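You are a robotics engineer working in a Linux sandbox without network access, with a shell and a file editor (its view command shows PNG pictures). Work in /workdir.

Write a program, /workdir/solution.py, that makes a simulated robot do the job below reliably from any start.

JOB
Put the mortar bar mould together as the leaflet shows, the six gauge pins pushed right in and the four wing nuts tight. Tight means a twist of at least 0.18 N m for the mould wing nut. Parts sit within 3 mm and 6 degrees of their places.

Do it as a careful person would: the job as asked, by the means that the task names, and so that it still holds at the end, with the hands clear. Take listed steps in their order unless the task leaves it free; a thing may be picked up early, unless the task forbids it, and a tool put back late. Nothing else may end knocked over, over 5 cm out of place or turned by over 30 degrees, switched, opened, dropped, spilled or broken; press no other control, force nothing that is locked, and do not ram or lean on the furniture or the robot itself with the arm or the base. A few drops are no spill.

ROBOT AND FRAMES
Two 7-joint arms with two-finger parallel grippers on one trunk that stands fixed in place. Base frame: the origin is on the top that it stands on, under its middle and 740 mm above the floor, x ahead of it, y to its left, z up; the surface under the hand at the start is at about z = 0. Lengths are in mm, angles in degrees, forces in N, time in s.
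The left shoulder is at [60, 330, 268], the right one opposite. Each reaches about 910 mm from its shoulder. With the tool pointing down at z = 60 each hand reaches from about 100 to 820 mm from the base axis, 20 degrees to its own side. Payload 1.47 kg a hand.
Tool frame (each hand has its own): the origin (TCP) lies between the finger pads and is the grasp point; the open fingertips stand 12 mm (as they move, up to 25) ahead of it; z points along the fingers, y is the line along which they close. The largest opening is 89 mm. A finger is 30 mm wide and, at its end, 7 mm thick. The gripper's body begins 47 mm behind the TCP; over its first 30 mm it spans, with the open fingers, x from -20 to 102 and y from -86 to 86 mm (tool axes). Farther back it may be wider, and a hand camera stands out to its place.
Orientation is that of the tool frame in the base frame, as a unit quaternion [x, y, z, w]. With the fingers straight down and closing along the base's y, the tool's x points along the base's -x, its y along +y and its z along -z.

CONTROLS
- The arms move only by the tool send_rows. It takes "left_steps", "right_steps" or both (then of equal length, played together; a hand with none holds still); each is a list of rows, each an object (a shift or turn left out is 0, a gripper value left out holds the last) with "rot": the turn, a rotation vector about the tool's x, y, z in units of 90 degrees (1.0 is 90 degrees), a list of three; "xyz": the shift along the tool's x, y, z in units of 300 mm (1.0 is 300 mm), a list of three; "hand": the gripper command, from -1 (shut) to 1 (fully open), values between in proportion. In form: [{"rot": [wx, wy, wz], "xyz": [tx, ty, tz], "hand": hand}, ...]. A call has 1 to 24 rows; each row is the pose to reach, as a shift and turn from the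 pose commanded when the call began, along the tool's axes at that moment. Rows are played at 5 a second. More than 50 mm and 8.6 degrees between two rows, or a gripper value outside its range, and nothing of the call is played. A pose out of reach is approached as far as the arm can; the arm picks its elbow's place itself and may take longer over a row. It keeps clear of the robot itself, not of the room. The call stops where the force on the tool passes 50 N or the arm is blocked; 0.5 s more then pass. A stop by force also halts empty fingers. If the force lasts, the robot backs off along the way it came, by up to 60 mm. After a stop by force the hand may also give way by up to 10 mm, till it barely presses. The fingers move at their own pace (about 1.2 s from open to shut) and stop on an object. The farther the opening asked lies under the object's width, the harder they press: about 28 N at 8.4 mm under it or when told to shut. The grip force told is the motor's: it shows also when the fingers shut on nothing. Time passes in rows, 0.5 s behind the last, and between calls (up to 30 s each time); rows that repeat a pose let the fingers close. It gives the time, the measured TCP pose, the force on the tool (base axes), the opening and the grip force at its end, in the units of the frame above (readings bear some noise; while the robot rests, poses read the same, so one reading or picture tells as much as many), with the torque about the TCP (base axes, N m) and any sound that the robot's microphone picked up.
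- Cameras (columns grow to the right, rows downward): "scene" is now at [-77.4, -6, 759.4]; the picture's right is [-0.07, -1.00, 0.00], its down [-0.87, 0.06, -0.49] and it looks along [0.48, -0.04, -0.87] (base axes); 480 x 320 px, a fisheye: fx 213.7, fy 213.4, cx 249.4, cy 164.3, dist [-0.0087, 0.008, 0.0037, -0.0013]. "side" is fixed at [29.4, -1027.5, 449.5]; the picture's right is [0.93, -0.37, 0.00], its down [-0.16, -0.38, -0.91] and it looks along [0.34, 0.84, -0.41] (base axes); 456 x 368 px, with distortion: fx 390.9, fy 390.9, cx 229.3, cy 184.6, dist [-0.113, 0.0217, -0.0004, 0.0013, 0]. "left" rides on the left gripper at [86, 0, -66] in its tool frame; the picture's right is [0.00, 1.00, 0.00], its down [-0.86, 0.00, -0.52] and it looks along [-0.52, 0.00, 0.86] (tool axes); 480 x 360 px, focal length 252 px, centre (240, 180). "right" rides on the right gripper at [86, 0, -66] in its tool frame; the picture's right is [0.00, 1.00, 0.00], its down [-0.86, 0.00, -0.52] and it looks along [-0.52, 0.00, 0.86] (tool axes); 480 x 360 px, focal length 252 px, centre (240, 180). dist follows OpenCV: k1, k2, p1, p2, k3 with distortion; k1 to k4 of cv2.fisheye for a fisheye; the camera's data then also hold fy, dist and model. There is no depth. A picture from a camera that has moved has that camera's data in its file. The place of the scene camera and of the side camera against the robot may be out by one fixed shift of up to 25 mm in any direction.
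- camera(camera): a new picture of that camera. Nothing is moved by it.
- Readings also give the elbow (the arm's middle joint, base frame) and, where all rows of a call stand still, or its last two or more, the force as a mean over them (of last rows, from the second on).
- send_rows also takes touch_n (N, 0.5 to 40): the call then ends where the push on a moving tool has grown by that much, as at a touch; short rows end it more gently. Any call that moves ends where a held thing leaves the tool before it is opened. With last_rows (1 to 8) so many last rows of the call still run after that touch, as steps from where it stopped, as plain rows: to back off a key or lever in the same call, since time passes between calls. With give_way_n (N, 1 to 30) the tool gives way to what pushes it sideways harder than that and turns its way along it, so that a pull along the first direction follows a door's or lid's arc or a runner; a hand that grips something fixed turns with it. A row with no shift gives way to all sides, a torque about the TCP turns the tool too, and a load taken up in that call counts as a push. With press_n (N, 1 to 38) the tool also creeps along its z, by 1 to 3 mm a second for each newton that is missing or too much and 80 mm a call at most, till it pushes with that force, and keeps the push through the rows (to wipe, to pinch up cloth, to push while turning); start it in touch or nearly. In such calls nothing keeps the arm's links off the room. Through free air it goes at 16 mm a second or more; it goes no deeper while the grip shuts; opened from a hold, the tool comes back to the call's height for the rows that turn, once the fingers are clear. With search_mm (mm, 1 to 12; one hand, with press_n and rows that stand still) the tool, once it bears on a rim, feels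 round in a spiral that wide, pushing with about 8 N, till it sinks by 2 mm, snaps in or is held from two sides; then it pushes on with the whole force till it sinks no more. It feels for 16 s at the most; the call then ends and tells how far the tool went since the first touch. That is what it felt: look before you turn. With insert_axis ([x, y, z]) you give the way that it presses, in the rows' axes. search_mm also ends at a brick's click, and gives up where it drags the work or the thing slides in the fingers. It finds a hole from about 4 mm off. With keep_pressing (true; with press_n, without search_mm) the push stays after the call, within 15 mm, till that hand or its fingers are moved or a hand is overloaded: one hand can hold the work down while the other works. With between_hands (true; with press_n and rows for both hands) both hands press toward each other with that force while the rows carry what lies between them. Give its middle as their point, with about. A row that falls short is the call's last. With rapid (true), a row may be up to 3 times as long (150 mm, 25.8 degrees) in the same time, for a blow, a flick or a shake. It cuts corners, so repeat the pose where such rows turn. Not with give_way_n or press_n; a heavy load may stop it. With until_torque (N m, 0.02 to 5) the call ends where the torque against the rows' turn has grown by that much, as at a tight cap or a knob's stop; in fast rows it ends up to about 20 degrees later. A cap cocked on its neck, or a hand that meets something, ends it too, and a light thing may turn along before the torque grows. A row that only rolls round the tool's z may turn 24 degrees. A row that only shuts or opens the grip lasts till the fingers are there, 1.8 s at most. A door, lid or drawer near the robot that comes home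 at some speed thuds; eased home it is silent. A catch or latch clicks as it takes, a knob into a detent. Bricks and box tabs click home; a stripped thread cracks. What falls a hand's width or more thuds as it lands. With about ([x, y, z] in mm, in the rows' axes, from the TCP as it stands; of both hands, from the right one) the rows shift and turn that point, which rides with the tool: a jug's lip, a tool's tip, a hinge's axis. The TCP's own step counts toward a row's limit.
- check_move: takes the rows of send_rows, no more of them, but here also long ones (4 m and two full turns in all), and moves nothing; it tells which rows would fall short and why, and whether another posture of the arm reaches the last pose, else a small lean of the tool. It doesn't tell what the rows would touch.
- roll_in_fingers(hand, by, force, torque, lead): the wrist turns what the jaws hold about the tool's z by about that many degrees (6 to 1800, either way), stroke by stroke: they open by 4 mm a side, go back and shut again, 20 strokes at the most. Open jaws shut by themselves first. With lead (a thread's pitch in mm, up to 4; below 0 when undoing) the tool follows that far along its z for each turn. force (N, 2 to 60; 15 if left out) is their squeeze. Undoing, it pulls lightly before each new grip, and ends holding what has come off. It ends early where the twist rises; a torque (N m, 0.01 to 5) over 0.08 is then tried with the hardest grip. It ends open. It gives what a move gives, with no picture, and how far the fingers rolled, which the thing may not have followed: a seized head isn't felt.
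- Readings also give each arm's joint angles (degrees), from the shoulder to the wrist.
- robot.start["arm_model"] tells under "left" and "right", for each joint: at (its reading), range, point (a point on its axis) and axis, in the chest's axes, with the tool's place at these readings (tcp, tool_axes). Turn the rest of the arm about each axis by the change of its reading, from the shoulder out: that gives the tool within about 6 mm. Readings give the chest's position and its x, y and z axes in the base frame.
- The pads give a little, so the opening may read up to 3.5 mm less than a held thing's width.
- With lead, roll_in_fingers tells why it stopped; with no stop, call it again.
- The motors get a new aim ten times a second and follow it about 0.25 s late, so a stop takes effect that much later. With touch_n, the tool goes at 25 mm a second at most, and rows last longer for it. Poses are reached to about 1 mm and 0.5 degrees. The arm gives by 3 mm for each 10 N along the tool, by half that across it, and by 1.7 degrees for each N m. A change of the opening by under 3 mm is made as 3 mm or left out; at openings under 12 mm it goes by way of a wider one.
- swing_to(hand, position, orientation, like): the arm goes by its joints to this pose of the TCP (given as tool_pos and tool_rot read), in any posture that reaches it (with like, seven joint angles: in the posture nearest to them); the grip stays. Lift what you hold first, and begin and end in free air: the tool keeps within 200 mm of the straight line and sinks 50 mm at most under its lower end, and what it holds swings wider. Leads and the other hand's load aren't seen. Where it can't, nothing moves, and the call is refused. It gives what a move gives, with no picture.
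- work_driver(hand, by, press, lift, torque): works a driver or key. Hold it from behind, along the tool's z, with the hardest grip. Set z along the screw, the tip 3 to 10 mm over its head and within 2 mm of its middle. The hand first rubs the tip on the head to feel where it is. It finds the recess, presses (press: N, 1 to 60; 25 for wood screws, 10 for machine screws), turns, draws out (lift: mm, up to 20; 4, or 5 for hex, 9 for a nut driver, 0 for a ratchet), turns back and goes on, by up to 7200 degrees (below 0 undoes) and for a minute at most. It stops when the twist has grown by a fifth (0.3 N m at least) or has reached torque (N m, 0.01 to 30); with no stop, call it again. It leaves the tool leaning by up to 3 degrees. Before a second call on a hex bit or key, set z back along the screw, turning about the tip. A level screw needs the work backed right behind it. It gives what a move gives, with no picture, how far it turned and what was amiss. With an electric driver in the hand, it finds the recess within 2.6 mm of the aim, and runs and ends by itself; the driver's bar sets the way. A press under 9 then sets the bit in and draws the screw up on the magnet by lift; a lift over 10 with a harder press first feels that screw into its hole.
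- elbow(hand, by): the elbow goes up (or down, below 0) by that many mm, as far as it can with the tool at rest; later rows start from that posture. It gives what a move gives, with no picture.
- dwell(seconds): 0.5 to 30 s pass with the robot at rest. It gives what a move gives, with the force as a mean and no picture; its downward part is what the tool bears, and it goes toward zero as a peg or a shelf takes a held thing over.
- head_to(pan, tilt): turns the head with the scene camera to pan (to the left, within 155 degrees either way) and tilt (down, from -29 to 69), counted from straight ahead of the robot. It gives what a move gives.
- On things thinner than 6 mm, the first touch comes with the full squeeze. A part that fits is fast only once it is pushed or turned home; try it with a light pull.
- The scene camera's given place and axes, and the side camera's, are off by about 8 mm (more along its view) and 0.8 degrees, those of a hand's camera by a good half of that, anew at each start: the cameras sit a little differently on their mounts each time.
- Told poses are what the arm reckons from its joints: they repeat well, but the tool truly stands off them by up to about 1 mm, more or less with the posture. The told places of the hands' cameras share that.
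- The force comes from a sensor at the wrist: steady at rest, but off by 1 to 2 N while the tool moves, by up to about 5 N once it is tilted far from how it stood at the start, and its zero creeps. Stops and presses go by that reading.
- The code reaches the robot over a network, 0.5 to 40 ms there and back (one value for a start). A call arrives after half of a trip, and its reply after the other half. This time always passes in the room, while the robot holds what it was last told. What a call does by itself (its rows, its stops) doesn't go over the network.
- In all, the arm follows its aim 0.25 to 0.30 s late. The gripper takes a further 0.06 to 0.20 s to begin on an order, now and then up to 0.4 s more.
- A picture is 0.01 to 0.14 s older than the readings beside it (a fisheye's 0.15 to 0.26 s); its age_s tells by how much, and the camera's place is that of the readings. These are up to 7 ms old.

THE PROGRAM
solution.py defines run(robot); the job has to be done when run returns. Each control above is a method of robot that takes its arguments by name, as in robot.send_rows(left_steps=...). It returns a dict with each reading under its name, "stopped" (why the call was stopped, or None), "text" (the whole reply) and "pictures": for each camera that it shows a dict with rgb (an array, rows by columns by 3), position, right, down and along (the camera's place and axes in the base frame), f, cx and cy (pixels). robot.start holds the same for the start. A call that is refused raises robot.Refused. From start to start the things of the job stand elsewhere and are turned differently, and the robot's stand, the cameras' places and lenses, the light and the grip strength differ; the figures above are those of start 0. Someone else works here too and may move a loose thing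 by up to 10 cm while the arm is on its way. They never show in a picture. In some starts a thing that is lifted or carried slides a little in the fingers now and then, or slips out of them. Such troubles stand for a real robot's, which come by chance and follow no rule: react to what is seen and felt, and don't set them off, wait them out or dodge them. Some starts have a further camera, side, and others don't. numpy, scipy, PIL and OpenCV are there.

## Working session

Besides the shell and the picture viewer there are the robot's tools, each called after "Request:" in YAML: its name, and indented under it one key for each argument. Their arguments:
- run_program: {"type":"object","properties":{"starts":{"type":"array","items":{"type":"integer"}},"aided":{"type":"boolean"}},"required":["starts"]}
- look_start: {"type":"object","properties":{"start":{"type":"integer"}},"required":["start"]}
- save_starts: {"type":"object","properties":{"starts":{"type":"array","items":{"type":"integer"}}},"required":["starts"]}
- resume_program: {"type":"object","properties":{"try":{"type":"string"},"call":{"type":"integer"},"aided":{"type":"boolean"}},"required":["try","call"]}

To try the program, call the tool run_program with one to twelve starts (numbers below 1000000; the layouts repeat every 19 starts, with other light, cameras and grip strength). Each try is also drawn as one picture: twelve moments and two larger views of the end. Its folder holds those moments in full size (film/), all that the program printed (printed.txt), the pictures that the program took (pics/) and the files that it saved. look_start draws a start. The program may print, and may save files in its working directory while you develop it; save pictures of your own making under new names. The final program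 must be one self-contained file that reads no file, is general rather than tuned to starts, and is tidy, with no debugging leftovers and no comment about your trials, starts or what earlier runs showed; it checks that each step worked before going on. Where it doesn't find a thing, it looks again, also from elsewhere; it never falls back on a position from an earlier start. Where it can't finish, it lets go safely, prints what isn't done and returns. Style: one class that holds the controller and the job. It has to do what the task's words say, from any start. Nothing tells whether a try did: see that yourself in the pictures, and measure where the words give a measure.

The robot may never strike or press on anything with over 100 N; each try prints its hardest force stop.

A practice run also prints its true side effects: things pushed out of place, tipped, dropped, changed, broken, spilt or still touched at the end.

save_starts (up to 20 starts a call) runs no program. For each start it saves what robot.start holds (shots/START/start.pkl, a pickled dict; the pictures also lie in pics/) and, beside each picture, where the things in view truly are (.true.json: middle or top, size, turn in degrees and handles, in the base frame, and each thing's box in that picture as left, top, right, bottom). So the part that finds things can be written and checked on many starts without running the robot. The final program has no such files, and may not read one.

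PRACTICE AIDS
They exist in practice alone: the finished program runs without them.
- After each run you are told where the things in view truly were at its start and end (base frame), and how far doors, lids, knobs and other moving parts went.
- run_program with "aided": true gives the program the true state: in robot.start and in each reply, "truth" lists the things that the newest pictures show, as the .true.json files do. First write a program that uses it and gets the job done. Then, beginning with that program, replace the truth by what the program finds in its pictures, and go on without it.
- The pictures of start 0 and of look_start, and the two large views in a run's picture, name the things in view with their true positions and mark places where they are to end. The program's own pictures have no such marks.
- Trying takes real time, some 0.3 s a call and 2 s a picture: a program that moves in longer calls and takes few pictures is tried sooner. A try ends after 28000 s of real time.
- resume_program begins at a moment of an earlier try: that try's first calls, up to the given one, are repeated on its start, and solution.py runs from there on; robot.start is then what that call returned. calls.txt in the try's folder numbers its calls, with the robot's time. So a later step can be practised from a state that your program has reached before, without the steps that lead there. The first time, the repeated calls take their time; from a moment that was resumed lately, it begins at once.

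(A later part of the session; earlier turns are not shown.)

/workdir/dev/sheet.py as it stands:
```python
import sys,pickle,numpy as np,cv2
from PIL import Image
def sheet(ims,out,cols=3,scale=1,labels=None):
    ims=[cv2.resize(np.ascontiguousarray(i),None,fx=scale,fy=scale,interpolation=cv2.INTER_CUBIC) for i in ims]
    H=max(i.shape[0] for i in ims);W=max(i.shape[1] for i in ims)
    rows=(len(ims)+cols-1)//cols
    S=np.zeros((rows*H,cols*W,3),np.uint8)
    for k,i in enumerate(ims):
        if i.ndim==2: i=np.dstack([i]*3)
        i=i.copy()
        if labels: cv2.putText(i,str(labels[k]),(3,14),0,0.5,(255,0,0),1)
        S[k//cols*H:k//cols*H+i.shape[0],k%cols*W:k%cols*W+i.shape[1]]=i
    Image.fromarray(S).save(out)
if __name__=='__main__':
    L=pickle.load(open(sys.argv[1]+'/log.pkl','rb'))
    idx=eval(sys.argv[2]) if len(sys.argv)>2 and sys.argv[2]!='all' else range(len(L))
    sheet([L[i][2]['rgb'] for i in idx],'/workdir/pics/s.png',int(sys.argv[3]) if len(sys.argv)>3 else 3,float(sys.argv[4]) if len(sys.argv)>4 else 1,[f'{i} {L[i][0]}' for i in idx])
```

```bash
cd /workdir/dev; cat h_main.py
```

```text
# ---------------------------------------------------------------- the controller and the job

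HANDS = ('left', 'right')
WIDE = 88.0
TRAVEL_FLOOR = 72.0
REST = np.array([0.0, -15, 0, 55, 0, 100, 0])


class Mishap(Exception):
    """A step went wrong; the job looks again and tries once more."""


class Assembler:
    def __init__(self, robot):
        self.robot, self.now, self.hand = robot, robot.start, HANDS[0]
        chest = frame(self.now['chest position'], np.array(self.now['chest axes']).T)
        self.arms = {hand: arm_from(robot.start['arm_model'][hand], chest) for hand in HANDS}
        self.skew = {hand: np.eye(4) for hand in HANDS}
        self.aims = {hand: self.tool(hand) for hand in HANDS}
        self.mounts = {hand: np.eye(4) for hand in HANDS}
        self.loads = {hand: None for hand in HANDS}
        self.base = self.leaflet = self.cells = None
        self.loose = []
        self.fitted = {kind: set() for kind in COUNT}
        self.dice = np.random.default_rng(0)

    # ------------------------------------------------------------ readings and plain moves

    @property
    def aim(self):
        """The pose that the working hand was last told to take."""
        return self.aims[self.hand]

    @property
    def load(self):
        return self.loads[self.hand]

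    def reading(self, name, hand=None):
        return np.array(self.now[f'{hand or self.hand}_{name}'], float)

    def tool(self, hand=None):
        """The measured pose, in the frame in which that hand's camera last told its place."""
        axes = Rotation.from_quat(self.reading('tool_rot', hand)).as_matrix()
        return self.skew[hand or self.hand] @ frame(self.reading('tool_pos', hand), axes)

    def play(self, poses, width=None, along=None, **options):
        """Send rows to the working hand; tells why they were stopped, if they were."""
        steps = [inv(self.aim) @ pose for pose in poses]
        rows = [{'xyz': (step[:3, 3] / 300).tolist(), 'rot': (rotvec(step) / 90).tolist()} for step in steps]
        if width is not None:
            rows[0]['hand'] = float(np.clip(width / 44.5 - 1, -1, 1))
        if along is not None:
            options['insert_axis'] = (self.aim[:3, :3].T @ along).tolist()
        self.now = self.robot.send_rows(**{f'{self.hand}_steps': rows}, **options)
        stopped = self.now['stopped'] or ('out of reach' if 'out of reach' in self.now['text'] else None)
        self.aims[self.hand] = self.tool() if stopped or 'press_n' in options else poses[-1]
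        return stopped

    def glide(self, goal, step=35.0, rest=0, **options):
        """Move in a straight line, by step mm a row, and stand for rest rows."""
        count = int(max(gap(self.aim, goal) / step, swing_angle(self.aim, goal) / 8)) + 1
        poses = [blend(self.aim, goal, (i + 1) / count) for i in range(count)] + [goal] * rest
        for i in range(0, len(poses), 24):
            stopped = self.play(poses[i:i + 24], **options)
            if stopped:
                return stopped
        return None

    def jaws(self, width):
        if width == 0 or abs(width - self.reading('width')) > 3:
            self.play([self.aim], width)
        return float(self.reading('width'))

    # ------------------------------------------------------------ obstacles

    def room(self):
        solids = grown(POLE, 6)
        if self.leaflet is not None:
            leaflet = prism_solid(LEAFLET_SIDE, -214, 214, turn(x=90))
            solids += [planes @ inv(self.leaflet) for planes in grown([leaflet], 4) + WALLS]
        return solids + [planes for hand in HANDS for planes in PEDESTALS[hand]]

    def mould(self, without=None):
        """Solids for the base and what is on it, but for one (kind, place)."""
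        solids = [box_solid((-102, 102, -108, 108, 0, BASE_TOP), self.base)]
        for i, (x, y) in enumerate(STUDS):
            reach, top = (19, 80) if i in self.fitted['nut'] else (3, STUD_TOP)
            if without != ('nut', i) and (without is None or without[0] != 'plate'):
                solids.append(box_solid((x - reach, x + reach, y - reach, y + reach, MOULD_TOP * (reach > 3), top), self.base))
        for kind in ('plate', 'wall', 'pin'):
            solids += [box_solid(BOXES[kind], self.base @ PLACES[kind][i])
                       for i in self.fitted[kind] if without != (kind, i)]
        return solids

    def clutter(self, without=None):
        return [box_solid(BOXES[part.kind], part.pose) for part in self.loose if part is not without]

    @staticmethod
    def bulk(width, load=None):
        spheres = hand_spheres(width)
        return spheres if load is None else np.vstack([spheres, load_spheres(load.kind, load.grip)])

    def arm_spheres(self, hand, joints=None):
        """The whole arm with its load, as it stands or at other joint angles."""
        arm, spheres = self.arms[hand], self.bulk(self.reading('width', hand), self.loads[hand])
        joints = (self.reading('joint angles', hand) if joints is None else joints)[None]
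        middles = np.vstack([link_spheres(arm, joints)[0], carry(tool_frames(arm, joints)[0], spheres[:, :3])])
        return np.column_stack([middles, np.concatenate([arm.radii, spheres[:, 3]])])

    def arm_room(self, hand, joints, spheres, solids, other):
        """How far the arm's links keep from the solids, and all of it from itself and from the other arm."""
        arm = self.arms[hand]
        links, tool = link_spheres(arm, joints), carry_all(tool_frames(arm, joints), spheres[:, :3])
        upper, stout = arm.link <= 2, spheres[:, 3] >= 5
        everything = np.concatenate([links, tool[:, stout]], axis=1)
        radii = np.concatenate([arm.radii, spheres[stout, 3]])
        return np.min([clearance(links[:, 2:], arm.radii[2:], solids + [BENCH_TOP]) - 8,
                       sphere_gap(tool, spheres[:, 3], links[:, upper], arm.radii[upper]) - 12,
                       sphere_gap(everything, radii, other[:, :3], other[:, 3]) - 20], axis=0)

    # ------------------------------------------------------------ planning

    def stations(self, hand, chains, spheres, solids, other=None):
        """For chains of tool poses, each passed in straight lines: a cost, and the joints at its first pose."""
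        chains = np.asarray(chains)
        costs, starts = np.full(len(chains), np.inf), np.zeros((len(chains), 7))
        arm, room = self.arms[hand], self.room()
        other = self.arm_spheres(HANDS[hand == 'left'], REST) if other is None else other
        middles = carry_all(chains, spheres[:, :3])
        space = clearance(middles, spheres[:, 3], solids + room).min(axis=1)
        good = (space > 0.5) & ((middles[..., 2] - spheres[:, 3]).min(axis=(1, 2)) > -1)
        good &= clearance(middles[:, 0], spheres[:, 3], room) > 12
        good &= np.linalg.norm(carry_all(chains[:, -1], [(0, 0, -247)])[:, 0] - arm.points[0], axis=1) < 730
        good = np.flatnonzero(good)
        if len(good) == 0:
            return costs, starts
        joints, real = postures(arm, chains[good, -1])
        owner, joints = np.repeat(good, real.shape[1])[real.ravel()], joints[real]
        cost = np.maximum(10 - space[owner], 0) / 8
        for i in reversed(range(chains.shape[1])):
            joints, real = solve(arm, chains[owner, i], joints, 1 if i == chains.shape[1] - 1 else 5)
            cost = cost + np.where(real, strain(arm, joints), np.inf) / chains.shape[1]
            owner, joints, cost = (a[np.isfinite(cost)] for a in (owner, joints, cost))
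            if len(owner) == 0:
                return costs, starts
            left = self.arm_room(hand, joints, spheres, solids + room, other)
            cost = cost + np.where(left > 5, np.maximum(45 - left, 0) / 30, np.inf) / chains.shape[1]
        for k in np.argsort(-cost):
            costs[owner[k]], starts[owner[k]] = cost[k], joints[k]
        return costs, starts

    def route(self, goal):
        """Postures from here to the goal, such that the joints can go evenly from each to the next."""
        arm, start = self.arms[self.hand], self.reading('joint angles')
        spheres = self.bulk(self.reading('width'), self.load)
        solids = self.room() + grown([BENCH_TOP], TRAVEL_FLOOR)
        other = self.arm_spheres(HANDS[self.hand == 'left'])

        def space(joints):
            tool = clearance(carry_all(tool_frames(arm, joints), spheres[:, :3]), spheres[:, 3], solids)
            return np.minimum(tool, self.arm_room(self.hand, joints, spheres, solids, other))

        def clear(a, b):
            shares = np.linspace(0, 1, int(np.abs((b - a) * (1, 1, 1, 1, 0.6, 0.6, 0.3)).max() / 2.5) + 3)
            joints = a + np.outer(shares, b - a)
            left = space(joints)
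            away = np.abs(joints[:, None, :6] - (start[:6], goal[:6])).max(axis=2)
            return bool(np.all(left > np.minimum((ends - 3 + away).min(axis=1), 20)))

        ends = space(np.array([start, goal]))
        if clear(start, goal):
            return [goal]
        vias = start + self.dice.uniform(-0.1, 1.1, (500, 7)) * (goal - start)
        vias[:, :6] += self.dice.normal(size=(500, 6)) * self.dice.uniform(3, 40, (500, 1))
        vias = vias[np.isfinite(strain(arm, vias))]
        vias = sorted(vias[space(vias) > 30], key=lambda v: np.linalg.norm(v - start) + np.linalg.norm(v - goal))[:80]
        firsts, lasts = [], []
        for via in vias + [np.append(REST[:6], (start[6] + goal[6]) / 2)]:
            out, back = clear(start, via), clear(via, goal)
            if out and back:
                return [via, goal]
            firsts += [via] * out
            lasts += [via] * back
        for a, b in itertools.product(firsts[:10], lasts[:10]):
            if clear(a, b):
                return [a, b, goal]
        raise Mishap('no free way for the arm')

    def travel(self, joints, pose=None):
        """Swing the working arm to a posture, in stretches over which the tool keeps near a straight line."""
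        arm = self.arms[self.hand]
        pending = self.route(joints)
        while pending:
            start, goal = self.reading('joint angles'), pending[0]
            path = tool_frames(arm, start + np.outer(np.linspace(0, 1, 15), goal - start))[:, :3, 3]
            bow = np.linalg.norm(path - np.linspace(path[0], path[-1], 15), axis=1).max()
            if bow > 110 or path[:, 2].min() < min(path[0, 2], path[-1, 2]) - 30:
                pending.insert(0, (start + goal) / 2)
                continue
            target = tool_frames(arm, goal[None])[0] if pose is None or len(pending) > 1 else pose
            try:
                self.now = self.robot.swing_to(hand=self.hand, position=target[:3, 3].tolist(), like=goal.tolist(),
                                               orientation=Rotation.from_matrix(target[:3, :3]).as_quat().tolist())
            except self.robot.Refused as refusal:
                raise Mishap(f'swing refused: {refusal}') from None
            self.skew[self.hand] = np.eye(4)
            self.aims[self.hand] = self.tool() if self.now['stopped'] else target
            if self.now['stopped']:
                raise Mishap(f'swing {self.now["stopped"]}')
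            pending.pop(0)

    def park(self):
        joints = self.reading('joint angles')
        if np.abs(joints - REST)[:6].max() > 12:
            self.travel(np.append(REST[:6], np.clip(joints[6], -90, 90)))

    def use(self, hand):
        if hand != self.hand:
            self.park()
            self.hand = hand

    def effort(self, hand, joints):
        """A cost for getting that hand to these postures."""
        return np.abs(joints - self.reading('joint angles', hand)).max(axis=-1) / 300 + 0.5 * (hand != self.hand)

    # ------------------------------------------------------------ looking

    def look(self):
        """A picture from the working hand, with the robot masked out."""
        picture = self.robot.camera(camera=self.hand)['pictures'][self.hand]
        view = make_view(picture, self.mounts[self.hand])
        view.width = float(self.reading('width'))
        drift = view.tool @ inv(self.tool())
        self.skew[self.hand], self.aims[self.hand] = drift @ self.skew[self.hand], drift @ self.aim
        self.mask(view)
        return view

    def mask(self, view):
        view.free[:] = 1
        for box in finger_boxes(view.width):
            cover(view, carry(view.tool, box_corners(np.add(box, (-1, 1) * 3))))
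        cover_spheres(view, self.arm_spheres(HANDS[self.hand == 'left']) + (0, 0, 0, 10))
        cover_spheres(view, self.arm_spheres(self.hand)[:6] + (0, 0, 0, 10))
        for corners in STAND:
            cover(view, corners)

    def mask_bench(self, view):
        """Mark where the picture shows the bench top, and take its colour."""
        view.open = np.zeros_like(view.free)
        cover(view, np.vstack([lift(BENCH, z, self.leaflet) for z in (0, 30)]), view.open, 1.0)
        cover(view, np.vstack([lift(LEAFLET_SIDE, z, self.leaflet @ turn(x=90)) for z in (-216, 216)]), view.open)
        cover(view, carry(self.base, box_corners((-103, 103, -109, 109, 0, BASE_TOP))), view.open)
        for kind, places in self.fitted.items():
            for i in places:
                box = (-21, 21, -21, 21, 0, 28) if kind == 'nut' else np.add(BOXES[kind], (-2, 2) * 3)
                cover(view, carry(self.base @ PLACES[kind][i], box_corners(box)), view.open)
        view.open *= view.free
        view.bench_warm = float(np.median(view.warm[view.open > 0.5])) if view.open.sum() > 2000 else None

    def viewpoints(self, hand, targets, distances, pitches, yaws=range(0, 360, 30)):
        """Tool poses that have a target in the upper middle of the picture, with their costs and joints."""
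        poses = np.array([shift(*target) @ turn(z=yaw) @ DOWN @ turn(y=pitch - 22) @ shift(z=-distance)
                          @ turn(y=22) @ shift(*-CAMERA_MOUNT[:3, 3]) for target, distance, pitch, yaw
                          in itertools.product(targets, distances, pitches, yaws)])
        spheres = self.bulk(WIDE, self.loads[hand])
        costs, joints = self.stations(hand, poses[:, None], spheres, grown([BENCH_TOP], TRAVEL_FLOOR + 15))
        return poses, costs, joints

    def look_at(self, target, distances, pitches, liking=lambda pose: 0.0):
        poses, costs, joints = self.viewpoints(self.hand, [target], distances, pitches)
        costs = costs + self.effort(self.hand, joints) + [liking(pose) for pose in poses]
        if not np.isfinite(costs.min()):
            raise Mishap('no place to look from')
        self.travel(joints[costs.argmin()], poses[costs.argmin()])
        self.play([self.aim])
        return self.look()

    def head_view(self, pan, tilt):
        self.now = self.robot.head_to(pan=float(pan), tilt=float(tilt))
        self.now = self.robot.dwell(seconds=0.5)
        view = make_view(self.robot.camera(camera='scene')['pictures']['scene'])
        for hand in HANDS:
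            cover_spheres(view, self.arm_spheres(hand) + (0, 0, 0, 10))
        return view

    def get_bearings(self):
        """With both arms raised, find the base and the leaflet with the head camera."""
        for hand in HANDS:
            self.hand = hand
            self.park()
        for pan in (0, 45, -45, 90, -90):
            first = self.head_view(pan, 60)
            base = spot_base(first)
            if base is None:
                continue
            second = self.head_view(np.degrees(np.arctan2(base[1, 3], base[0, 3] + 77)), 52)
            leaflet = spot_leaflet([first, second], base)
            if leaflet.match > 0.35:
                self.base, self.leaflet = base, leaflet.pose
                return
        raise Mishap('the base and the leaflet are not to be seen')

    def calibrate(self):
        """Find how the hand camera sits on its mount, from the fingers and from three views of the bare base."""
        views = []
        for width in (WIDE, 50, 16):
            self.jaws(width)
            turns = [heading(view.tool) for view in views]
            views.append(self.look_at(self.base[:3, 3], (290, 340), (12, 28), lambda pose: sum(
                4 * max(0.0, 1 - abs(wrap(heading(pose) - other)) / 110) for other in turns)))
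        rough = guess_camera(views) if np.allclose(self.mounts[self.hand], np.eye(4)) else self.mounts[self.hand]
        fingers = [finger_shape(view.width) for view in views]

        def own(mount):
            return [(view, body, inv(CAMERA_MOUNT @ mount), [], True) for view, body in zip(views, fingers)]

        rough = rough @ nudge(fit(lambda x: own(rough @ nudge(x)), (3, 3, 3, 0.5, 0.5, 0.5), (4, 3, 2, 1.5)).x)
        for view in views:
            view.camera = view.told @ rough
            self.mask(view)
        fits = [found for found in map(self.find_base, views) if found]
        if not fits:
            raise Mishap('the hand camera does not find the base')
        base = max(fits, key=lambda found: found.score * found.count).pose

        def layout(x):
            mount = rough @ nudge(x[:6])
            return own(mount) + [(view, SHAPES['base'], inv(view.told @ mount) @ base @ flat(*x[6:]), [], False)
                                 for view in views]

        result = fit(layout, (2, 2, 2, 0.6, 0.6, 0.6, 4, 4, 2, 0.7), (7, 5, 3, 2, 1.5, 1.5))
        if result.score < 0.55:
            raise Mishap('the hand camera could not be calibrated')
        self.mounts[self.hand], self.base = rough @ nudge(result.x[:6]), base @ flat(*result.x[6:])
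        return result

    def mould_shape(self):
        bodies = [(SHAPES[kind], PLACES[kind][i]) for kind in ('plate', 'wall', 'pin') for i in self.fitted[kind]]
        body = joined([(SHAPES['base'], np.eye(4))] + bodies)
        body.solids += [prism_solid(ngon(19, 8) + STUDS[i], MOULD_TOP, 80) for i in self.fitted['nut']]
        return body

    def find_base(self, view):
        """Find the base anywhere in a picture that shows most of it."""
        rough = spot_base(view, self.base[:3, 3])
        if rough is None:
            return None
        fits = []
        for quarter in range(4):
            pose = rough @ turn(z=90 * quarter)
            if abs(wrap(heading(pose) - heading(self.base))) <= 90:
                fits.append(fit_level(view, self.mould_shape(), pose, pose[:3, 3], [], (10, 10, 5, 0.5), (9, 6, 4, 3, 2, 1.5)))
        best = max(fits, key=lambda found: found.score)
        return best if best.score > 0.5 else None

    def read_leaflet(self):
        """Pin the leaflet down with the hand camera: parts may lie close to its foot."""
        ahead = self.leaflet[:3, 0]
        view = self.look_at(carry(self.leaflet, (30, 0, 50)), (340, 400), (30, 45),
                            lambda pose: 3 * (1 - unit(pose[:2, 0]) @ ahead[:2]))
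        rough = settle_leaflet([view], self.leaflet)
        sheet = fit_level(view, LEAFLET_SHEET, rough.pose, rough.pose[:3, 3], [], (8, 8, 3, 0.5), (8, 5, 3, 2))
        if rough.match > 0.3:
            self.leaflet = sheet.pose if sheet.score > 0.4 else rough.pose
        return rough, sheet

    def take_stock(self, view, around=None):
        """Bring the list of loose parts up to date with a picture."""
        self.mask_bench(view)
        if view.bench_warm is None:
            return []
        blockers = self.mould()
        bars = find_bars(view, blockers, around)
        blockers = blockers + [box_solid(BOXES[bar.kind], bar.pose) for bar in bars]
        found = [part for part in bars + find_brass(view, blockers, around) if self.on_bench(part)]
        for part in found:
            part.spot = middle(part.kind, part.pose)
            part.trust = part.merit * part.whole * min(1.0, 300 / np.linalg.norm(part.spot - view.camera[:3, 3])) ** 0.5
            rivals = [old for old in self.loose if overlap(old, part)]
            if all(part.trust > 0.9 * old.trust for old in rivals) and part.trust > 0.35:
                self.loose = [old for old in self.loose if all(old is not rival for rival in rivals)] + [part]
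        return found

    def on_bench(self, part):
        x, y, _ = carry(inv(self.leaflet), middle(part.kind, part.pose))
        return BENCH[0, 0] < x < BENCH[2, 0] and BENCH[0, 1] < y < BENCH[2, 1]

    def missing(self, kind):
        """How many parts of a kind are unaccounted for."""
        return COUNT[kind] - len(self.fitted[kind]) - sum(part.kind == kind for part in self.loose)

    def search(self, enough, limit=14):
        """Look over the bench, each time where the least has been seen, till enough() parts are known."""
        cells = carry(self.leaflet, plane_grid((-590, 190), (-620, 630), 20.0).reshape(-1, 3))
        under = np.all(np.abs(carry(inv(self.base), cells)[:, :2]) < 110, axis=1)
        behind = np.all(np.abs(carry(inv(self.leaflet), cells)[:, :2] - (100, 0)) < (100, 210), axis=1)
        interest = np.exp(-0.5 * (np.linalg.norm(cells - self.base[:3, 3], axis=1) / 330) ** 2) * ~under * ~behind
        targets = carry(self.leaflet, plane_grid((-520, 100), (-525, 530), 150.0).reshape(-1, 3))
        options = []
        for hand in HANDS:
            poses, costs, joints = self.viewpoints(hand, targets, (340,), (18, 36), range(0, 360, 60))
            for i in np.flatnonzero(costs < 3):
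                options.append(Bag(hand=hand, pose=poses[i], cost=costs[i], joints=joints[i],
                                   sight=self.sight(poses[i] @ CAMERA_MOUNT, cells)))
        for _ in range(limit):
            if enough() or not options:
                return
            best = max(options, key=lambda o: interest @ o.sight / (4 + o.cost + 2 * self.effort(o.hand, o.joints)))
            options = [option for option in options if option is not best]
            self.use(best.hand)
            self.jaws(WIDE)
            self.travel(best.joints, best.pose)
            view = self.look()
            self.take_stock(view)
            interest = interest * np.where(best.sight & (read(view, view.open, cells)[0] > 0.5), 0.2, 1.0)

    def sight(self, camera, points):
        """Which points a hand camera would show well."""
        x, y, z = carry(inv(camera), points).T
        good = (np.abs(x) < 0.8 * z) & (y > -0.55 * z) & (y < 0.25 * z)
        good &= np.linalg.norm(points[:, :2] - camera[:2, 3], axis=1) < 0.9 * camera[2, 3]
        good[good] = ~hidden(points[good], camera[:3, 3], self.room() + self.mould()[:1], margin=10)
        return good
```

```bash
cd /workdir/dev; cat z_dev.py r1.py dbg.py t2.py; cat ../sum.txt | head -60
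```

```text
import pickle, time, os, copy, traceback
np.set_printoptions(precision=2,suppress=True,linewidth=200)
NAMES={'plate':'end plate','wall':'mould wall','pin':'gauge pin','nut':'mould wing nut'}
class Spy:
    "logs pictures, states and truth for offline work"
    def __init__(s,robot):
        s.r=robot; s.Refused=robot.Refused; s.start=robot.start; s.truth=robot.start.get('truth'); s.job=None; s.n=0; s.T=time.time(); s.calls=0; s.f=open('trace.txt','w')
    def __getattr__(s,name):
        def call(**k):
            s.calls+=1
            try: o=getattr(s.r,name)(**k)
            except s.r.Refused as e:
                print(s.calls,name,'REFUSED',e,file=s.f,flush=True); raise
            j=s.job
            if name=='camera':
                s.truth=o.get('truth'); s.n+=1
                where=[f.name for f in traceback.extract_stack() if f.name not in('call','look','<module>')][-3:]
                pickle.dump(dict(picture=o['pictures'][k['camera']],camera=k['camera'],truth=s.truth,state=j.snapshot(),where=where,call=s.calls),open(f'v{s.n:03d}.pkl','wb'))
                print(s.calls,'camera',k['camera'],f'v{s.n:03d}',where,file=s.f,flush=True)
            elif name!='check_move':
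                h=j.hand; extra=[l for l in o['text'].split('\n') if (':' not in l[:26] or l.startswith(('sound','heard'))) and 'joints allow' not in l and not l.startswith('stopped')]
                print(s.calls,name,h,len(k.get(h+'_steps',[])),{a:b for a,b in k.items() if a in('touch_n','press_n','search_mm','until_torque','give_way_n')},'t',o['t'],o[h+'_tool_pos'],'F',o[h+'_ft_force'],'T',o[h+'_wrist_torque'],'w',o[h+'_width'],o[h+'_grip_force'],'q',np.round(o[h+'_joint angles']).astype(int).tolist(),(o['stopped'] or '')[:90],extra or '',file=s.f,flush=True)
            return o
        return call
class Dev(Assembler):
    def snapshot(s):
        d={k:v for k,v in vars(s).items() if k not in('robot','now','dice') and not callable(v)}
        d['now']={k:v for k,v in s.now.items() if k not in('pictures','truth')}
        return d
    def say(s,*a):
        print(f"[{s.robot.calls} t={s.now['t']} real={time.time()-s.robot.T:.0f}]",*a); print('   #',*a,file=s.robot.f,flush=True)
    def truth(s,kind,spot):
        L=[t for t in s.robot.truth or [] if t['name']==NAMES.get(kind,'mould base')]
        if L:
            t=min(L,key=lambda t:np.linalg.norm(np.array(t['centre'])-spot)); return np.array(t['centre']),t['yaw'],t['tilt']
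def run(robot):
    spy=Spy(robot); j=Dev(spy); spy.job=j
    j.get_bearings(); j.say('bearings',j.base[:2,3],j.leaflet[:2,3],heading(j.leaflet))
    for hand in HANDS[::-1]:
        j.use(hand); r=j.calibrate(); j.say('cal',hand,j.mounts[hand][:3,3],rotvec(j.mounts[hand]),r.x[:6],round(r.score,2),j.base[:3,3],heading(j.base),j.truth('base',j.base[:3,3]))
    a,b=j.read_leaflet(); j.say('leaflet',round(a.match,2),b.x,round(b.score,2),j.leaflet[:3,3],heading(j.leaflet))
    j.search(lambda: all(j.missing(k)<=0 for k in COUNT)); j.say('missing',{k:j.missing(k) for k in COUNT},spy.n)
import pickle,sys,glob,os,time,json
sys.path.insert(0,'/workdir/dev')
from sheet import sheet
for f in sorted(glob.glob('/workdir/dev/[a-i]_*.py'))+['/workdir/dev/z_dev.py']: exec(compile(open(f).read(),f,'exec'))
np.set_printoptions(precision=2,suppress=True,linewidth=200)
S=lambda s:pickle.load(open(f'/workdir/shots/{s}/start.pkl','rb'))
def draw(items,scale=2,colour=(255,0,0),ims=None):
    ims={} if ims is None else ims
    for view,body,local,bl,own in items:
        if id(view) not in ims: ims[id(view)]=cv2.resize(view.rgb,None,fx=scale,fy=scale,interpolation=cv2.INTER_CUBIC)
        im=ims[id(view)]; e=seen_edges(view,body,local,bl,own)
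        for p in (e.pixels+.5)*scale-.5: cv2.circle(im,(int(round(p[0])),int(round(p[1]))),0 if scale<3 else 1,colour,-1)
    return list(ims.values())
def restore(path):
    d=pickle.load(open(path,'rb')); j=Dev.__new__(Dev); vars(j).update(d['state']); j.dice=np.random.default_rng(0)
    j.robot=Bag(truth=d['truth'],camera=lambda camera:{'pictures':{camera:d['picture']}},calls=0,T=0,f=open('/dev/null','w'))
    v=None
    if d['camera']!='scene': v=j.look(); v.rgb=d['picture']['rgb']
    return j,v,d
def shots(run,word=''):
    out=[]
    for p in sorted(glob.glob(f'/workdir/runs/{run}/v*.pkl')):
        if word in ' '.join(pickle.load(open(p,'rb'))['where']): out.append(p)
    return out
def layout(s):
    "all true things of a layout"
    T={}
    for f in glob.glob(f'/workdir/shots/{s%19}/pics/*.true.json'):
        for t in json.load(open(f))['things']: T[tuple(t['centre'])]=t
    return list(T.values())
from dbg import *
ims=[]
for run in sys.argv[1:]:
  for p in shots(run,'search'):
    j,v,d=restore(p); t=time.time(); F=j.take_stock(v); t=time.time()-t
    T=layout(int(run.split('start')[1]))+d['truth']
    out=[]
    for f in F:
        c=[x for x in T if x['name']==NAMES[f.kind]]; x=min(c,key=lambda x:np.linalg.norm(x['centre']-f.spot)); e=np.linalg.norm(x['centre']-f.spot)
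        ye=wrap(heading(f.pose)-x['yaw']-90*(f.kind=='plate'),360 if f.kind=='pin' or x['tilt']>45 else 180)
        bad=e>4 or abs(ye)>8 or (f.kind=='nut' and (abs(f.pose[2,2])<.5)!=(x['tilt']>45))
        out.append(f"{'!!' if bad else ''}{f.kind}({e:.0f},{ye:.0f} m{f.merit:.2f} t{f.trust:.2f})")
    print(p[-18:],f'{t:.1f}s',*out)
    v.rgb=(v.rgb*(0.6+0.4*v.open[...,None])).astype(np.uint8)
    ims+=draw([(v,SHAPES[f.kind],inv(v.camera)@f.pose,[],False) for f in F]+[(v,LEAFLET_SHEET,inv(v.camera)@j.leaflet,[],False)],1)
sheet(ims[:12],'/workdir/pics/s.png',4,1)
== start 0 ['scene', 'right', 'left', 'side'] [385.6, 67.5, 302.7] [377.7, -266.4, 349.1] [-0.1, -0.1, 268.0]
   end plate [135.0, -508.0, 20.0] [12.0, 200.0, 40.0] 166.0 0 
   end plate [260.0, 227.0, 20.0] [12.0, 200.0, 40.0] -12.0 0 
   gauge pin [295.0, -392.0, 7.0] [40.0, 16.0, 14.0] 110.0 0 
   gauge pin [326.0, 273.0, 7.0] [40.0, 16.0, 14.0] -171.0 0 
   gauge pin [408.0, 101.0, 7.0] [40.0, 16.0, 14.0] -147.0 0 
   gauge pin [471.0, 72.0, 7.0] [40.0, 16.0, 14.0] -44.0 0 
   gauge pin [476.0, -349.0, 7.0] [40.0, 16.0, 14.0] 177.0 0 
   gauge pin [484.0, -285.0, 7.0] [40.0, 16.0, 14.0] -114.0 0 
   mould base [313.0, -81.0, 33.0] [204.0, 216.0, 65.0] 82.0 0 
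   mould wall [123.0, 64.0, 20.0] [165.0, 10.0, 40.0] 114.0 0 
   mould wall [258.0, -277.0, 20.0] [165.0, 10.0, 40.0] -16.0 0 
   mould wall [325.0, -512.0, 20.0] [165.0, 10.0, 40.0] 71.0 0 
   mould wall [579.0, 220.0, 20.0] [165.0, 10.0, 40.0] 80.0 0 
   mould wing nut [421.0, 162.0, 11.0] [36.0, 12.0, 21.0] -93.0 0 
   mould wing nut [478.0, -64.0, 6.0] [36.0, 12.0, 21.0] -139.0 90 
   mould wing nut [489.0, -218.0, 6.0] [36.0, 12.0, 21.0] 91.0 90 
== start 1 ['scene', 'right', 'left', 'side'] [342.4, 190.1, 351.0] [665.5, -330.1, 216.5] [0.0, 0.0, 267.9]
   end plate [205.0, -205.0, 20.0] [12.0, 200.0, 40.0] 92.0 0 
   end plate [463.0, -189.0, 20.0] [12.0, 200.0, 40.0] -92.0 0 
   gauge pin [153.0, 52.0, 7.0] [40.0, 16.0, 14.0] -8.0 0 
   gauge pin [246.0, 176.0, 7.0] [40.0, 16.0, 14.0] 80.0 0 
   gauge pin [285.0, -18.0, 7.0] [40.0, 16.0, 14.0] -19.0 0 
   gauge pin [599.0, 118.0, 7.0] [40.0, 16.0, 14.0] 42.0 0 
   gauge pin [642.0, -38.0, 7.0] [40.0, 16.0, 14.0] 155.0 0 
   gauge pin [754.0, 103.0, 7.0] [40.0, 16.0, 14.0] -179.0 0 
   mould base [453.0, 46.0, 33.0] [204.0, 216.0, 65.0] 90.0 0 
   mould wall [93.0, 41.0, 20.0] [165.0, 10.0, 40.0] 97.0 0 
   mould wall [206.0, -142.0, 20.0] [165.0, 10.0, 40.0] 176.0 0 
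   mould wall [753.0, -198.0, 20.0] [165.0, 10.0, 40.0] -163.0 0 
   mould wall [868.0, -57.0, 20.0] [165.0, 10.0, 40.0] 175.0 0 
   mould wing nut [251.0, 119.0, 6.0] [36.0, 12.0, 21.0] 132.0 90 
   mould wing nut [324.0, 187.0, 6.0] [36.0, 12.0, 21.0] -179.0 90 
   mould wing nut [672.0, 131.0, 11.0] [36.0, 12.0, 21.0] -37.0 0 
== start 2 ['scene', 'right', 'left', 'side'] [383.0, 80.0, 322.1] [402.5, -292.4, 280.5] [0.1, -0.0, 268.1]
   end plate [238.0, 269.0, 20.0] [12.0, 200.0, 40.0] 28.0 0 
   end plate [282.0, -258.0, 20.0] [12.0, 200.0, 40.0] 94.0 0 
   gauge pin [164.0, -430.0, 7.0] [40.0, 16.0, 14.0] -69.0 0 
   gauge pin [325.0, 137.0, 7.0] [40.0, 16.0, 14.0] 84.0 0 
   gauge pin [343.0, 232.0, 7.0] [40.0, 16.0, 14.0] -110.0 0 
   gauge pin [417.0, -258.0, 7.0] [40.0, 16.0, 14.0] 64.0 0 
   gauge pin [433.0, -342.0, 7.0] [40.0, 16.0, 14.0] 74.0 0 
   gauge pin [466.0, 204.0, 7.0] [40.0, 16.0, 14.0] -107.0 0 
   mould base [301.0, -62.0, 33.0] [204.0, 216.0, 65.0] 13.0 0 
   mould wall [88.0, 93.0, 20.0] [165.0, 10.0, 40.0] 81.0 0 
   mould wall [119.0, -156.0, 20.0] [165.0, 10.0, 40.0] 86.0 0 
   mould wall [532.0, -460.0, 20.0] [165.0, 10.0, 40.0] 1.0 0 
   mould wall [585.0, 200.0, 20.0] [165.0, 10.0, 40.0] -19.0 0 
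   mould wing nut [461.0, -92.0, 11.0] [36.0, 12.0, 21.0] -114.0 0 
   mould wing nut [467.0, -200.0, 6.0] [36.0, 12.0, 21.0] 1.0 90 
   mould wing nut [480.0, 87.0, 6.0] [36.0, 12.0, 21.0] 160.0 90 
== start 3 ['scene', 'right', 'left', 'side'] [394.7, 241.3, 337.8] [372.2, -121.5, 320.4] [-0.0, -0.1, 267.8]
   end plate [241.0, 177.0, 20.0] [12.0, 200.0, 40.0] 70.0 0 
   end plate [394.0, -178.0, 20.0] [12.0, 200.0, 40.0] 82.0 0 
   gauge pin [369.0, -239.0, 7.0] [40.0, 16.0, 14.0] -170.0 0 
   gauge pin [388.0, -324.0, 7.0] [40.0, 16.0, 14.0] -147.0 0 
   gauge pin [403.0, 228.0, 7.0] [40.0, 16.0, 14.0] -125.0 0 
   gauge pin [404.0, 178.0, 7.0] [40.0, 16.0, 14.0] 9.0 0 
   gauge pin [471.0, -235.0, 7.0] [40.0, 16.0, 14.0] 95.0 0 
   gauge pin [511.0, 281.0, 7.0] [40.0, 16.0, 14.0] -148.0 0 
```

```bash
cd /workdir; sed -n 60,400p sum.txt | grep -v "gauge pin" | cut -c1-110 | awk '/== start/{printf "\n%s %s:",$2,$3; next} {gsub(/\[12.0, 200.0, 40.0\]|\[165.0, 10.0, 40.0\]|\[36.0, 12.0, 21.0\]|\[204.0, 216.0, 65.0\]|mould |end |wing |\.0/,""); printf "%s;",$0}' | tr -s ' '; echo; cat dev/lib1.py dev/e4.py dev/e5.py dev/e6.py
```

```text
 base [346, -4, 33] -8 0 ; wall [115, -54, 20] 111 0 ; wall [227, -365, 20] 48 0 ; wall [279, 355, 20] 88 0 ; wall [465, 395, 20] -65 0 ; nut [512, 209, 6] 67 90 ; nut [518, 150, 6] 104 90 ; nut [520, 53, 6] 57 90 ;
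start 4: plate [99, 152, 20] -40 0 ; plate [336, -223, 20] 87 0 ; base [344, -61, 33] 107 0 ; wall [215, -366, 20] 109 0 ; wall [288, 230, 20] -95 0 ; wall [509, 290, 20] -77 0 ; wall [539, -496, 20] -158 0 ; nut [412, 105, 11] -112 0 ; nut [533, 86, 6] 162 90 ; nut [535, -151, 6] -113 90 ;
start 5: plate [401, 101, 20] -54 0 ; plate [572, 330, 20] 38 0 ; base [287, 239, 33] -161 0 ; wall [75, -167, 20] 164 0 ; wall [120, 136, 20] 121 0 ; wall [378, 489, 20] 140 0 ; wall [522, 547, 20] -120 0 ; nut [264, -72, 6] 178 90 ; nut [281, -23, 6] 131 90 ; nut [455, 71, 6] 54 90 ; nut [517, 205, 6] -70 90 ;
start 6: plate [145, -38, 20] -131 0 ; plate [221, 426, 20] -154 0 ; base [379, 202, 33] -88 0 ; wall [169, 73, 20] -9 0 ; wall [211, 201, 20] 112 0 ; wall [305, 624, 20] 83 0 ; wall [554, 548, 20] -101 0 ; nut [464, 389, 11] -54 0 ; nut [522, 175, 11] -97 0 ; nut [545, 365, 11] -56 0 ;
start 7: plate [237, -258, 20] 55 0 ; plate [318, 156, 20] -116 0 ; base [356, -48, 33] -164 0 ; wall [207, 426, 20] 88 0 ; wall [265, -417, 20] 160 0 ; wall [303, 278, 20] -161 0 ; wall [462, -415, 20] 136 0 ; nut [476, 231, 6] 3 90 ; nut [523, 162, 6] 30 90 ; nut [526, -117, 11] -93 0 ;
start 8: plate [139, 147, 20] 173 0 ; plate [538, -411, 20] -6 0 ; base [324, -47, 33] -87 0 ; wall [100, -186, 20] -83 0 ; wall [222, -279, 20] 87 0 ; wall [275, 149, 20] 157 0 ; wall [292, 300, 20] 112 0 ; nut [389, -207, 6] -83 90 ; nut [478, 121, 6] 116 90 ; nut [508, 212, 6] 88 90 ;
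start 9: plate [290, 17, 20] 170 0 ; plate [643, 115, 20] -175 0 ; base [465, -18, 33] -179 0 ; wall [100, -16, 20] 75 0 ; wall [225, 224, 20] 100 0 ; wall [794, 207, 20] 108 0 ; wall [861, 18, 20] 169 0 ; nut [240, -185, 6] -43 90 ; nut [334, -188, 6] 100 90 ; nut [480, -175, 6] 29 90 ; nut [684, -196, 11] -157 0 ;
start 10: plate [202, 490, 20] -22 0 ; plate [377, 84, 20] -97 0 ; base [286, 255, 33] 7 0 ; wall [187, -137, 20] 82 0 ; wall [333, 622, 20] -92 0 ; wall [464, -213, 20] -58 0 ; wall [474, 621, 20] 49 0 ; nut [443, 247, 6] 144 90 ; nut [480, 323, 11] -36 0 ; nut [507, 123, 11] -97 0 ;
start 11: plate [289, -13, 20] -45 0 ; plate [534, -288, 20] 143 0 ; base [373, -220, 33] -55 0 ; wall [207, 61, 20] 141 0 ; wall [305, -61, 20] 51 0 ; wall [444, -537, 20] -152 0 ; wall [631, -437, 20] -148 0 ; nut [354, 213, 6] -136 90 ; nut [458, -11, 6] -99 90 ; nut [545, -112, 11] -70 0 ; nut [671, -205, 6] 18 90 ;
start 12: plate [180, 51, 20] 44 0 ; plate [343, 422, 20] -138 0 ; base [322, 200, 33] 117 0 ; leaflet [522, -70, 133] [420, 193, 265] -137 0 ; wall [-61, 171, 20] 162 0 ; wall [82, -130, 20] 131 0 ; wall [494, 454, 20] -98 0 ; wall [510, 248, 20] 127 0 ; nut [333, -27, 6] -71 90 ; nut [388, 34, 6] -127 90 ; nut [526, 154, 11] -128 0 ; nut [728, 197, 6] -157 90 ;
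start 13: plate [236, 302, 20] 10 0 ; plate [385, -164, 20] 102 0 ; base [341, 1, 33] -95 0 ; wall [93, -146, 20] 151 0 ; wall [114, 175, 20] 76 0 ; wall [347, 400, 20] 51 0 ; wall [469, -390, 20] -157 0 ; nut [488, -73, 11] -104 0 ; nut [508, 182, 6] -41 90 ; nut [541, 311, 6] -150 90 ;
start 14: plate [215, 230, 20] -112 0 ; plate [316, -232, 20] 90 0 ; base [337, -19, 33] -180 0 ; wall [176, 131, 20] -168 0 ; wall [188, -381, 20] 118 0 ; wall [333, -297, 20] -23 0 ; wall [541, 319, 20] -5 0 ; nut [475, 96, 6] -55 90 ; nut [511, -93, 6] -1 90 ; nut [513, -32, 6] -152 90 ;
start 15: plate [184, -105, 20] -112 0 ; plate [573, -278, 20] 139 0 ; base [396, -195, 33] -46 0 ; wall [44, -170, 20] 170 0 ; wall [58, 59, 20] -47 0 ; wall [336, -479, 20] -51 0 ; wall [620, -470, 20] -143 0 ; nut [287, 145, 6] 49 90 ; nut [316, 52, 6] 154 90 ; nut [543, -101, 11] -64 0 ;
start 16: plate [134, 104, 20] -136 0 ; plate [467, -314, 20] -13 0 ; base [379, -128, 33] 127 0 ; wall [77, 71, 20] 134 0 ; wall [169, -198, 20] 146 0 ; wall [469, -515, 20] -50 0 ; wall [680, -423, 20] -122 0 ; nut [320, 53, 11] -14 0 ; nut [403, 62, 11] -30 0 ; nut [578, -91, 6] -73 90 ;
start 17: plate [152, -124, 20] -157 0 ; plate [487, 335, 20] -165 0 ; base [338, -87, 33] 3 0 ; wall [168, 123, 20] -40 0 ; wall [214, -402, 20] -178 0 ; wall [296, 357, 20] -83 0 ; wall [416, -440, 20] -154 0 ; nut [363, 148, 6] -14 90 ; nut [408, -235, 11] -81 0 ; nut [475, 124, 6] 96 90 ;
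start 18: plate [368, 177, 20] -87 0 ; plate [380, -187, 20] 92 0 ; base [313, 29, 33] 98 0 ; wall [200, 278, 20] 42 0 ; wall [238, -244, 20] -82 0 ; wall [290, -449, 20] -50 0 ; wall [341, 304, 20] 81 0 ; nut [468, -107, 6] -174 90 ; nut [489, 276, 6] 144 90 ; nut [516, -14, 6] 93 90 ;

import pickle, time
np.set_printoptions(precision=2,suppress=True,linewidth=200)
class X:
    def __init__(s,robot):
        s.robot,s.now=robot,robot.start; s.log=[]; s.T=time.time(); s.tr=robot.start.get('truth')
        chest=frame(s.now['chest position'],np.array(s.now['chest axes']).T)
        try: model=robot.start['arm_model']
        except KeyError: model=MODEL
        s.arms={h:arm_from(model[h],chest) for h in('left','right')}
        s.aim={h:s.tool(h) for h in s.arms}; s.hand='left'
    def tool(s,h=None):
        h=h or s.hand; return frame(s.now[h+'_tool_pos'],Rotation.from_quat(s.now[h+'_tool_rot']).as_matrix())
    def get(s,k): return np.array(s.now[s.hand+'_'+k],float)
    def say(s,w):
        e=inv(s.aim[s.hand])@s.tool()
        print(f"{w} t={s.now['t']} p={s.get('tool_pos')} e={e[:3,3]} {rotvec(e)} F={s.get('ft_force')} T={s.get('wrist_torque')} w={s.get('width')} J7={s.get('joint angles')[6]}",s.now['stopped'] or '', *[l for l in s.now['text'].split('\n') if (':' not in l[:26] or l.startswith(('sound','heard'))) and 'joints allow' not in l and not l.startswith('stopped')])
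    def rows(s,poses,width=None,**k):
        rows=[]
        for p in poses:
            d=inv(s.aim[s.hand])@p; r={'xyz':(d[:3,3]/300).tolist(),'rot':(rotvec(d)/90).tolist()}
            if width is not None: r['hand']=float(np.clip(width/44.5-1,-1,1))
            rows.append(r)
        s.now=s.robot.send_rows(**{s.hand+'_steps':rows},**k)
        s.aim[s.hand]=poses[-1]
        if s.now['stopped'] or 'press_n' in k or 'give_way_n' in k: s.resync()
    def resync(s):
        t=s.tool(); f=t[:3,:3].T@s.get('ft_force'); s.aim[s.hand]=t@shift(*(-f*(.15,.15,.3)))
    def line(s,goal,step=40,hold=0,width=None,say='line',**k):
        a=s.aim[s.hand]; n=max(1,int(np.ceil(max(gap(a,goal)/step,swing_angle(a,goal)/8))))
        P=[blend(a,goal,(i+1)/n) for i in range(n)]+[goal]*hold
        for i in range(0,len(P),24):
            s.rows(P[i:i+24],width,**k)
            if s.now['stopped']: break
        s.say(say)
    def rel(s,x=0,y=0,z=0,**k): s.line(shift(x,y,z)@s.aim[s.hand],**k)
    def roll(s,deg,step=23,width=None,**k):
        n=int(np.ceil(abs(deg)/step)); rows=[{'rot':[0,0,deg*(i+1)/n/90]} for i in range(n)]
        if width is not None: rows[0]['hand']=width/44.5-1
        s.now=s.robot.send_rows(**{s.hand+'_steps':rows},**k); s.aim[s.hand]=s.aim[s.hand]@turn(z=deg)
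        if s.now['stopped'] or 'press_n' in k or 'give_way_n' in k: s.resync()
        s.say(f'roll {deg}')
    def jaws(s,w): s.rows([s.aim[s.hand]],w); s.say(f'jaws {w}')
    def best(s,goals,j7=None):
        q,ok=postures(s.arms[s.hand],np.array(goals)); c=np.where(ok,strain(s.arms[s.hand],q),np.inf)
        if j7 is not None: c=c+np.abs(q[...,6]-j7)/10
        i,j=np.unravel_index(c.argmin(),c.shape); assert np.isfinite(c[i,j]); return goals[i],q[i,j]
    def swing(s,goal,q=None):
        if q is None: q=s.best([goal])[1]
        s.now=s.robot.swing_to(hand=s.hand,position=goal[:3,3].tolist(),orientation=Rotation.from_matrix(goal[:3,:3]).as_quat().tolist(),like=q.tolist())
        s.aim[s.hand]=goal; s.say('swing'); print('   dq',s.get('joint angles')-q)
    def park(s,h):
        o=s.hand; s.hand=h; q=np.array([0,-15,0,55,0,100,s.get('joint angles')[6]]); q0=s.get('joint angles')
        for v in ((q+q0)/2,q): s.swing(tool_frames(s.arms[h],v[None])[0],v)
        s.hand=o
    def pic(s,name,what=None,near=None,c=None):
        c=c or s.hand; o=s.robot.camera(camera=c); p=o['pictures'][c]; s.tr=o.get('truth') or s.tr
        s.log.append((name,c,p,{k:v for k,v in s.now.items() if k not in('pictures','text','arm_model')},o.get('truth'),s.aim[s.hand]))
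        pickle.dump(s.log,open('log.pkl','wb'))
        if what:
            L=[t for t in s.tr if what in t['name']]
            if L:
                t=min(L,key=lambda t:np.hypot(t['centre'][0]-near[0],t['centre'][1]-near[1])); print('TRUTH',name,{k:v for k,v in t.items() if k not in('box','name','size')}); return t
def run(robot):
    x=X(robot); x.park('right')
    G,q=x.best([flat(421,162,-93+a,100)@DOWN for a in(0,180)]); x.swing(G,q); x.jaws(40)
    x.rel(z=-40); x.pic('pre','nut',(421,162))
    x.rel(z=-32,step=10); x.jaws(0); x.rel(z=100); x.pic('held','nut',(421,162))
    S=np.array([415.1,-8.5])
    G,q=x.best([flat(*S,a,130)@DOWN for a in range(0,360,10)],j7=120); x.swing(G,q)
    x.rel(z=-30); x.pic('over','nut',S)
    x.rel(z=-15,step=2,touch_n=3); x.pic('on','nut',S)
    for i in range(6):
        x.roll(180,press_n=4)
        x.pic('turned','nut',S)
        x.jaws(46); x.roll(-180); x.jaws(0)
    x.jaws(46); x.rel(z=50); x.pic('end','nut',S)
B=flat(313,-81,82)
def barpick(x,P,name,kind):
    opts=[P@flat(0,0,a)@shift(10,0,39)@DOWN for a in (0,180)]
    G,q=x.best([shift(z=100)@o for o in opts]); x.swing(G,q); x.jaws(40); x.pic('pre',name,P[:2,3])
    x.rel(z=-100); x.jaws(0); g=inv(x.aim[x.hand])@P; x.rel(z=100); x.pic('held',name,P[:2,3]); return g
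def run(robot):
    x=X(robot); x.park('right')
    g=barpick(x,flat(260,227,78+180),'plate','plate')
    D=B@PLACES['plate'][1]
    G,q=x.best([shift(z=100)@D@inv(g)]); x.swing(G,q); x.rel(z=-40); x.pic('over','plate',D[:2,3])
    x.rel(z=-65,step=4,touch_n=5); x.pic('on','plate',D[:2,3])
    x.rows([x.aim['left']]*5,press_n=10); x.say('press'); x.pic('on','plate',D[:2,3])
    x.jaws(40); x.rel(z=100); x.pic('off','plate',D[:2,3])
    # lying nut: its up direction
    t=[t for t in robot.start['truth'] if 'nut' in t['name']]; print(t)
    G,q=x.best([flat(478,-64,a,110)@DOWN for a in (150,180,210)]); x.swing(G,q); x.pic('nut','nut',(478,-64))
B=flat(313.3,-80.6,82.2)
def barpick(x,P,name):
    opts=[P@flat(0,0,a)@shift(10,0,39)@DOWN for a in (0,180)]
    G,q=x.best([shift(z=100)@o for o in opts]); x.swing(G,q); x.jaws(30); x.pic('pre',name,P[:2,3])
    x.rel(z=-100); x.jaws(0); g=inv(x.aim[x.hand])@P; x.rel(z=100); x.pic('held',name,P[:2,3]); return g
def barput(x,g,Ds,name):
    G,q=x.best([shift(z=100)@D@inv(g) for D in Ds]); D=Ds[0]; x.swing(G,q); x.rel(z=-42); x.pic('over',name,D[:2,3])
    x.rel(z=-61,step=4,touch_n=8); x.pic('on',name,D[:2,3])
    if x.get('tool_pos')[2]>60:
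        x.rows([x.aim[x.hand]]*5,press_n=10,search_mm=3); x.say('search'); print(x.now['text'][-300:]); x.pic('on',name,D[:2,3])
    x.jaws(30); x.rel(z=100); x.pic('off',name,D[:2,3])
def run(robot):
    import os; print(os.getcwd(),os.path.exists('/workdir/shots/0/start.pkl'))
    x=X(robot); x.park('right')
    barput(x,barpick(x,flat(260,227,78+180),'plate'),[B@PLACES['plate'][1]],'plate')
    x.park('left'); x.hand='right'
    barput(x,barpick(x,flat(135,-508,166+90),'plate'),[B@PLACES['plate'][0]],'plate')
    barput(x,barpick(x,flat(258,-277,-16),'wall'),[B@PLACES['wall'][1]@turn(z=a) for a in(0,180)],'wall')
    x.park('right'); x.hand='left'
    barput(x,barpick(x,flat(123,64,114),'wall'),[B@PLACES['wall'][2]@turn(z=a) for a in(0,180)],'wall')
    P=flat(408,101.5,-147.3)@shift(-4,0,7)
    G,q=x.best([shift(z=100)@P@shift(-16.6,0,19.8)@turn(z=a)@DOWN for a in(180,)]); x.swing(G,q); x.jaws(34); x.rel(z=-100); x.jaws(0); g=inv(x.aim['left'])@P
    x.rel(z=100); x.pic('pin','pin',P[:2,3])
    D=B@PLACES['pin'][4]; G,q=x.best([shift(z=80)@D@shift(-30)@inv(g)]); x.swing(G,q); x.rel(z=-80); x.pic('pin','pin',D[:2,3])
    x.line(D@shift(2)@inv(g),step=3,touch_n=6); x.pic('pin','pin',D[:2,3])
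    for f in (10,20):
        x.rows([x.aim['left']]*10,press_n=f,insert_axis=[-1,0,0],search_mm=3); x.say('search'); print(x.now['text'][-300:]); x.pic('pin','pin',D[:2,3])
```

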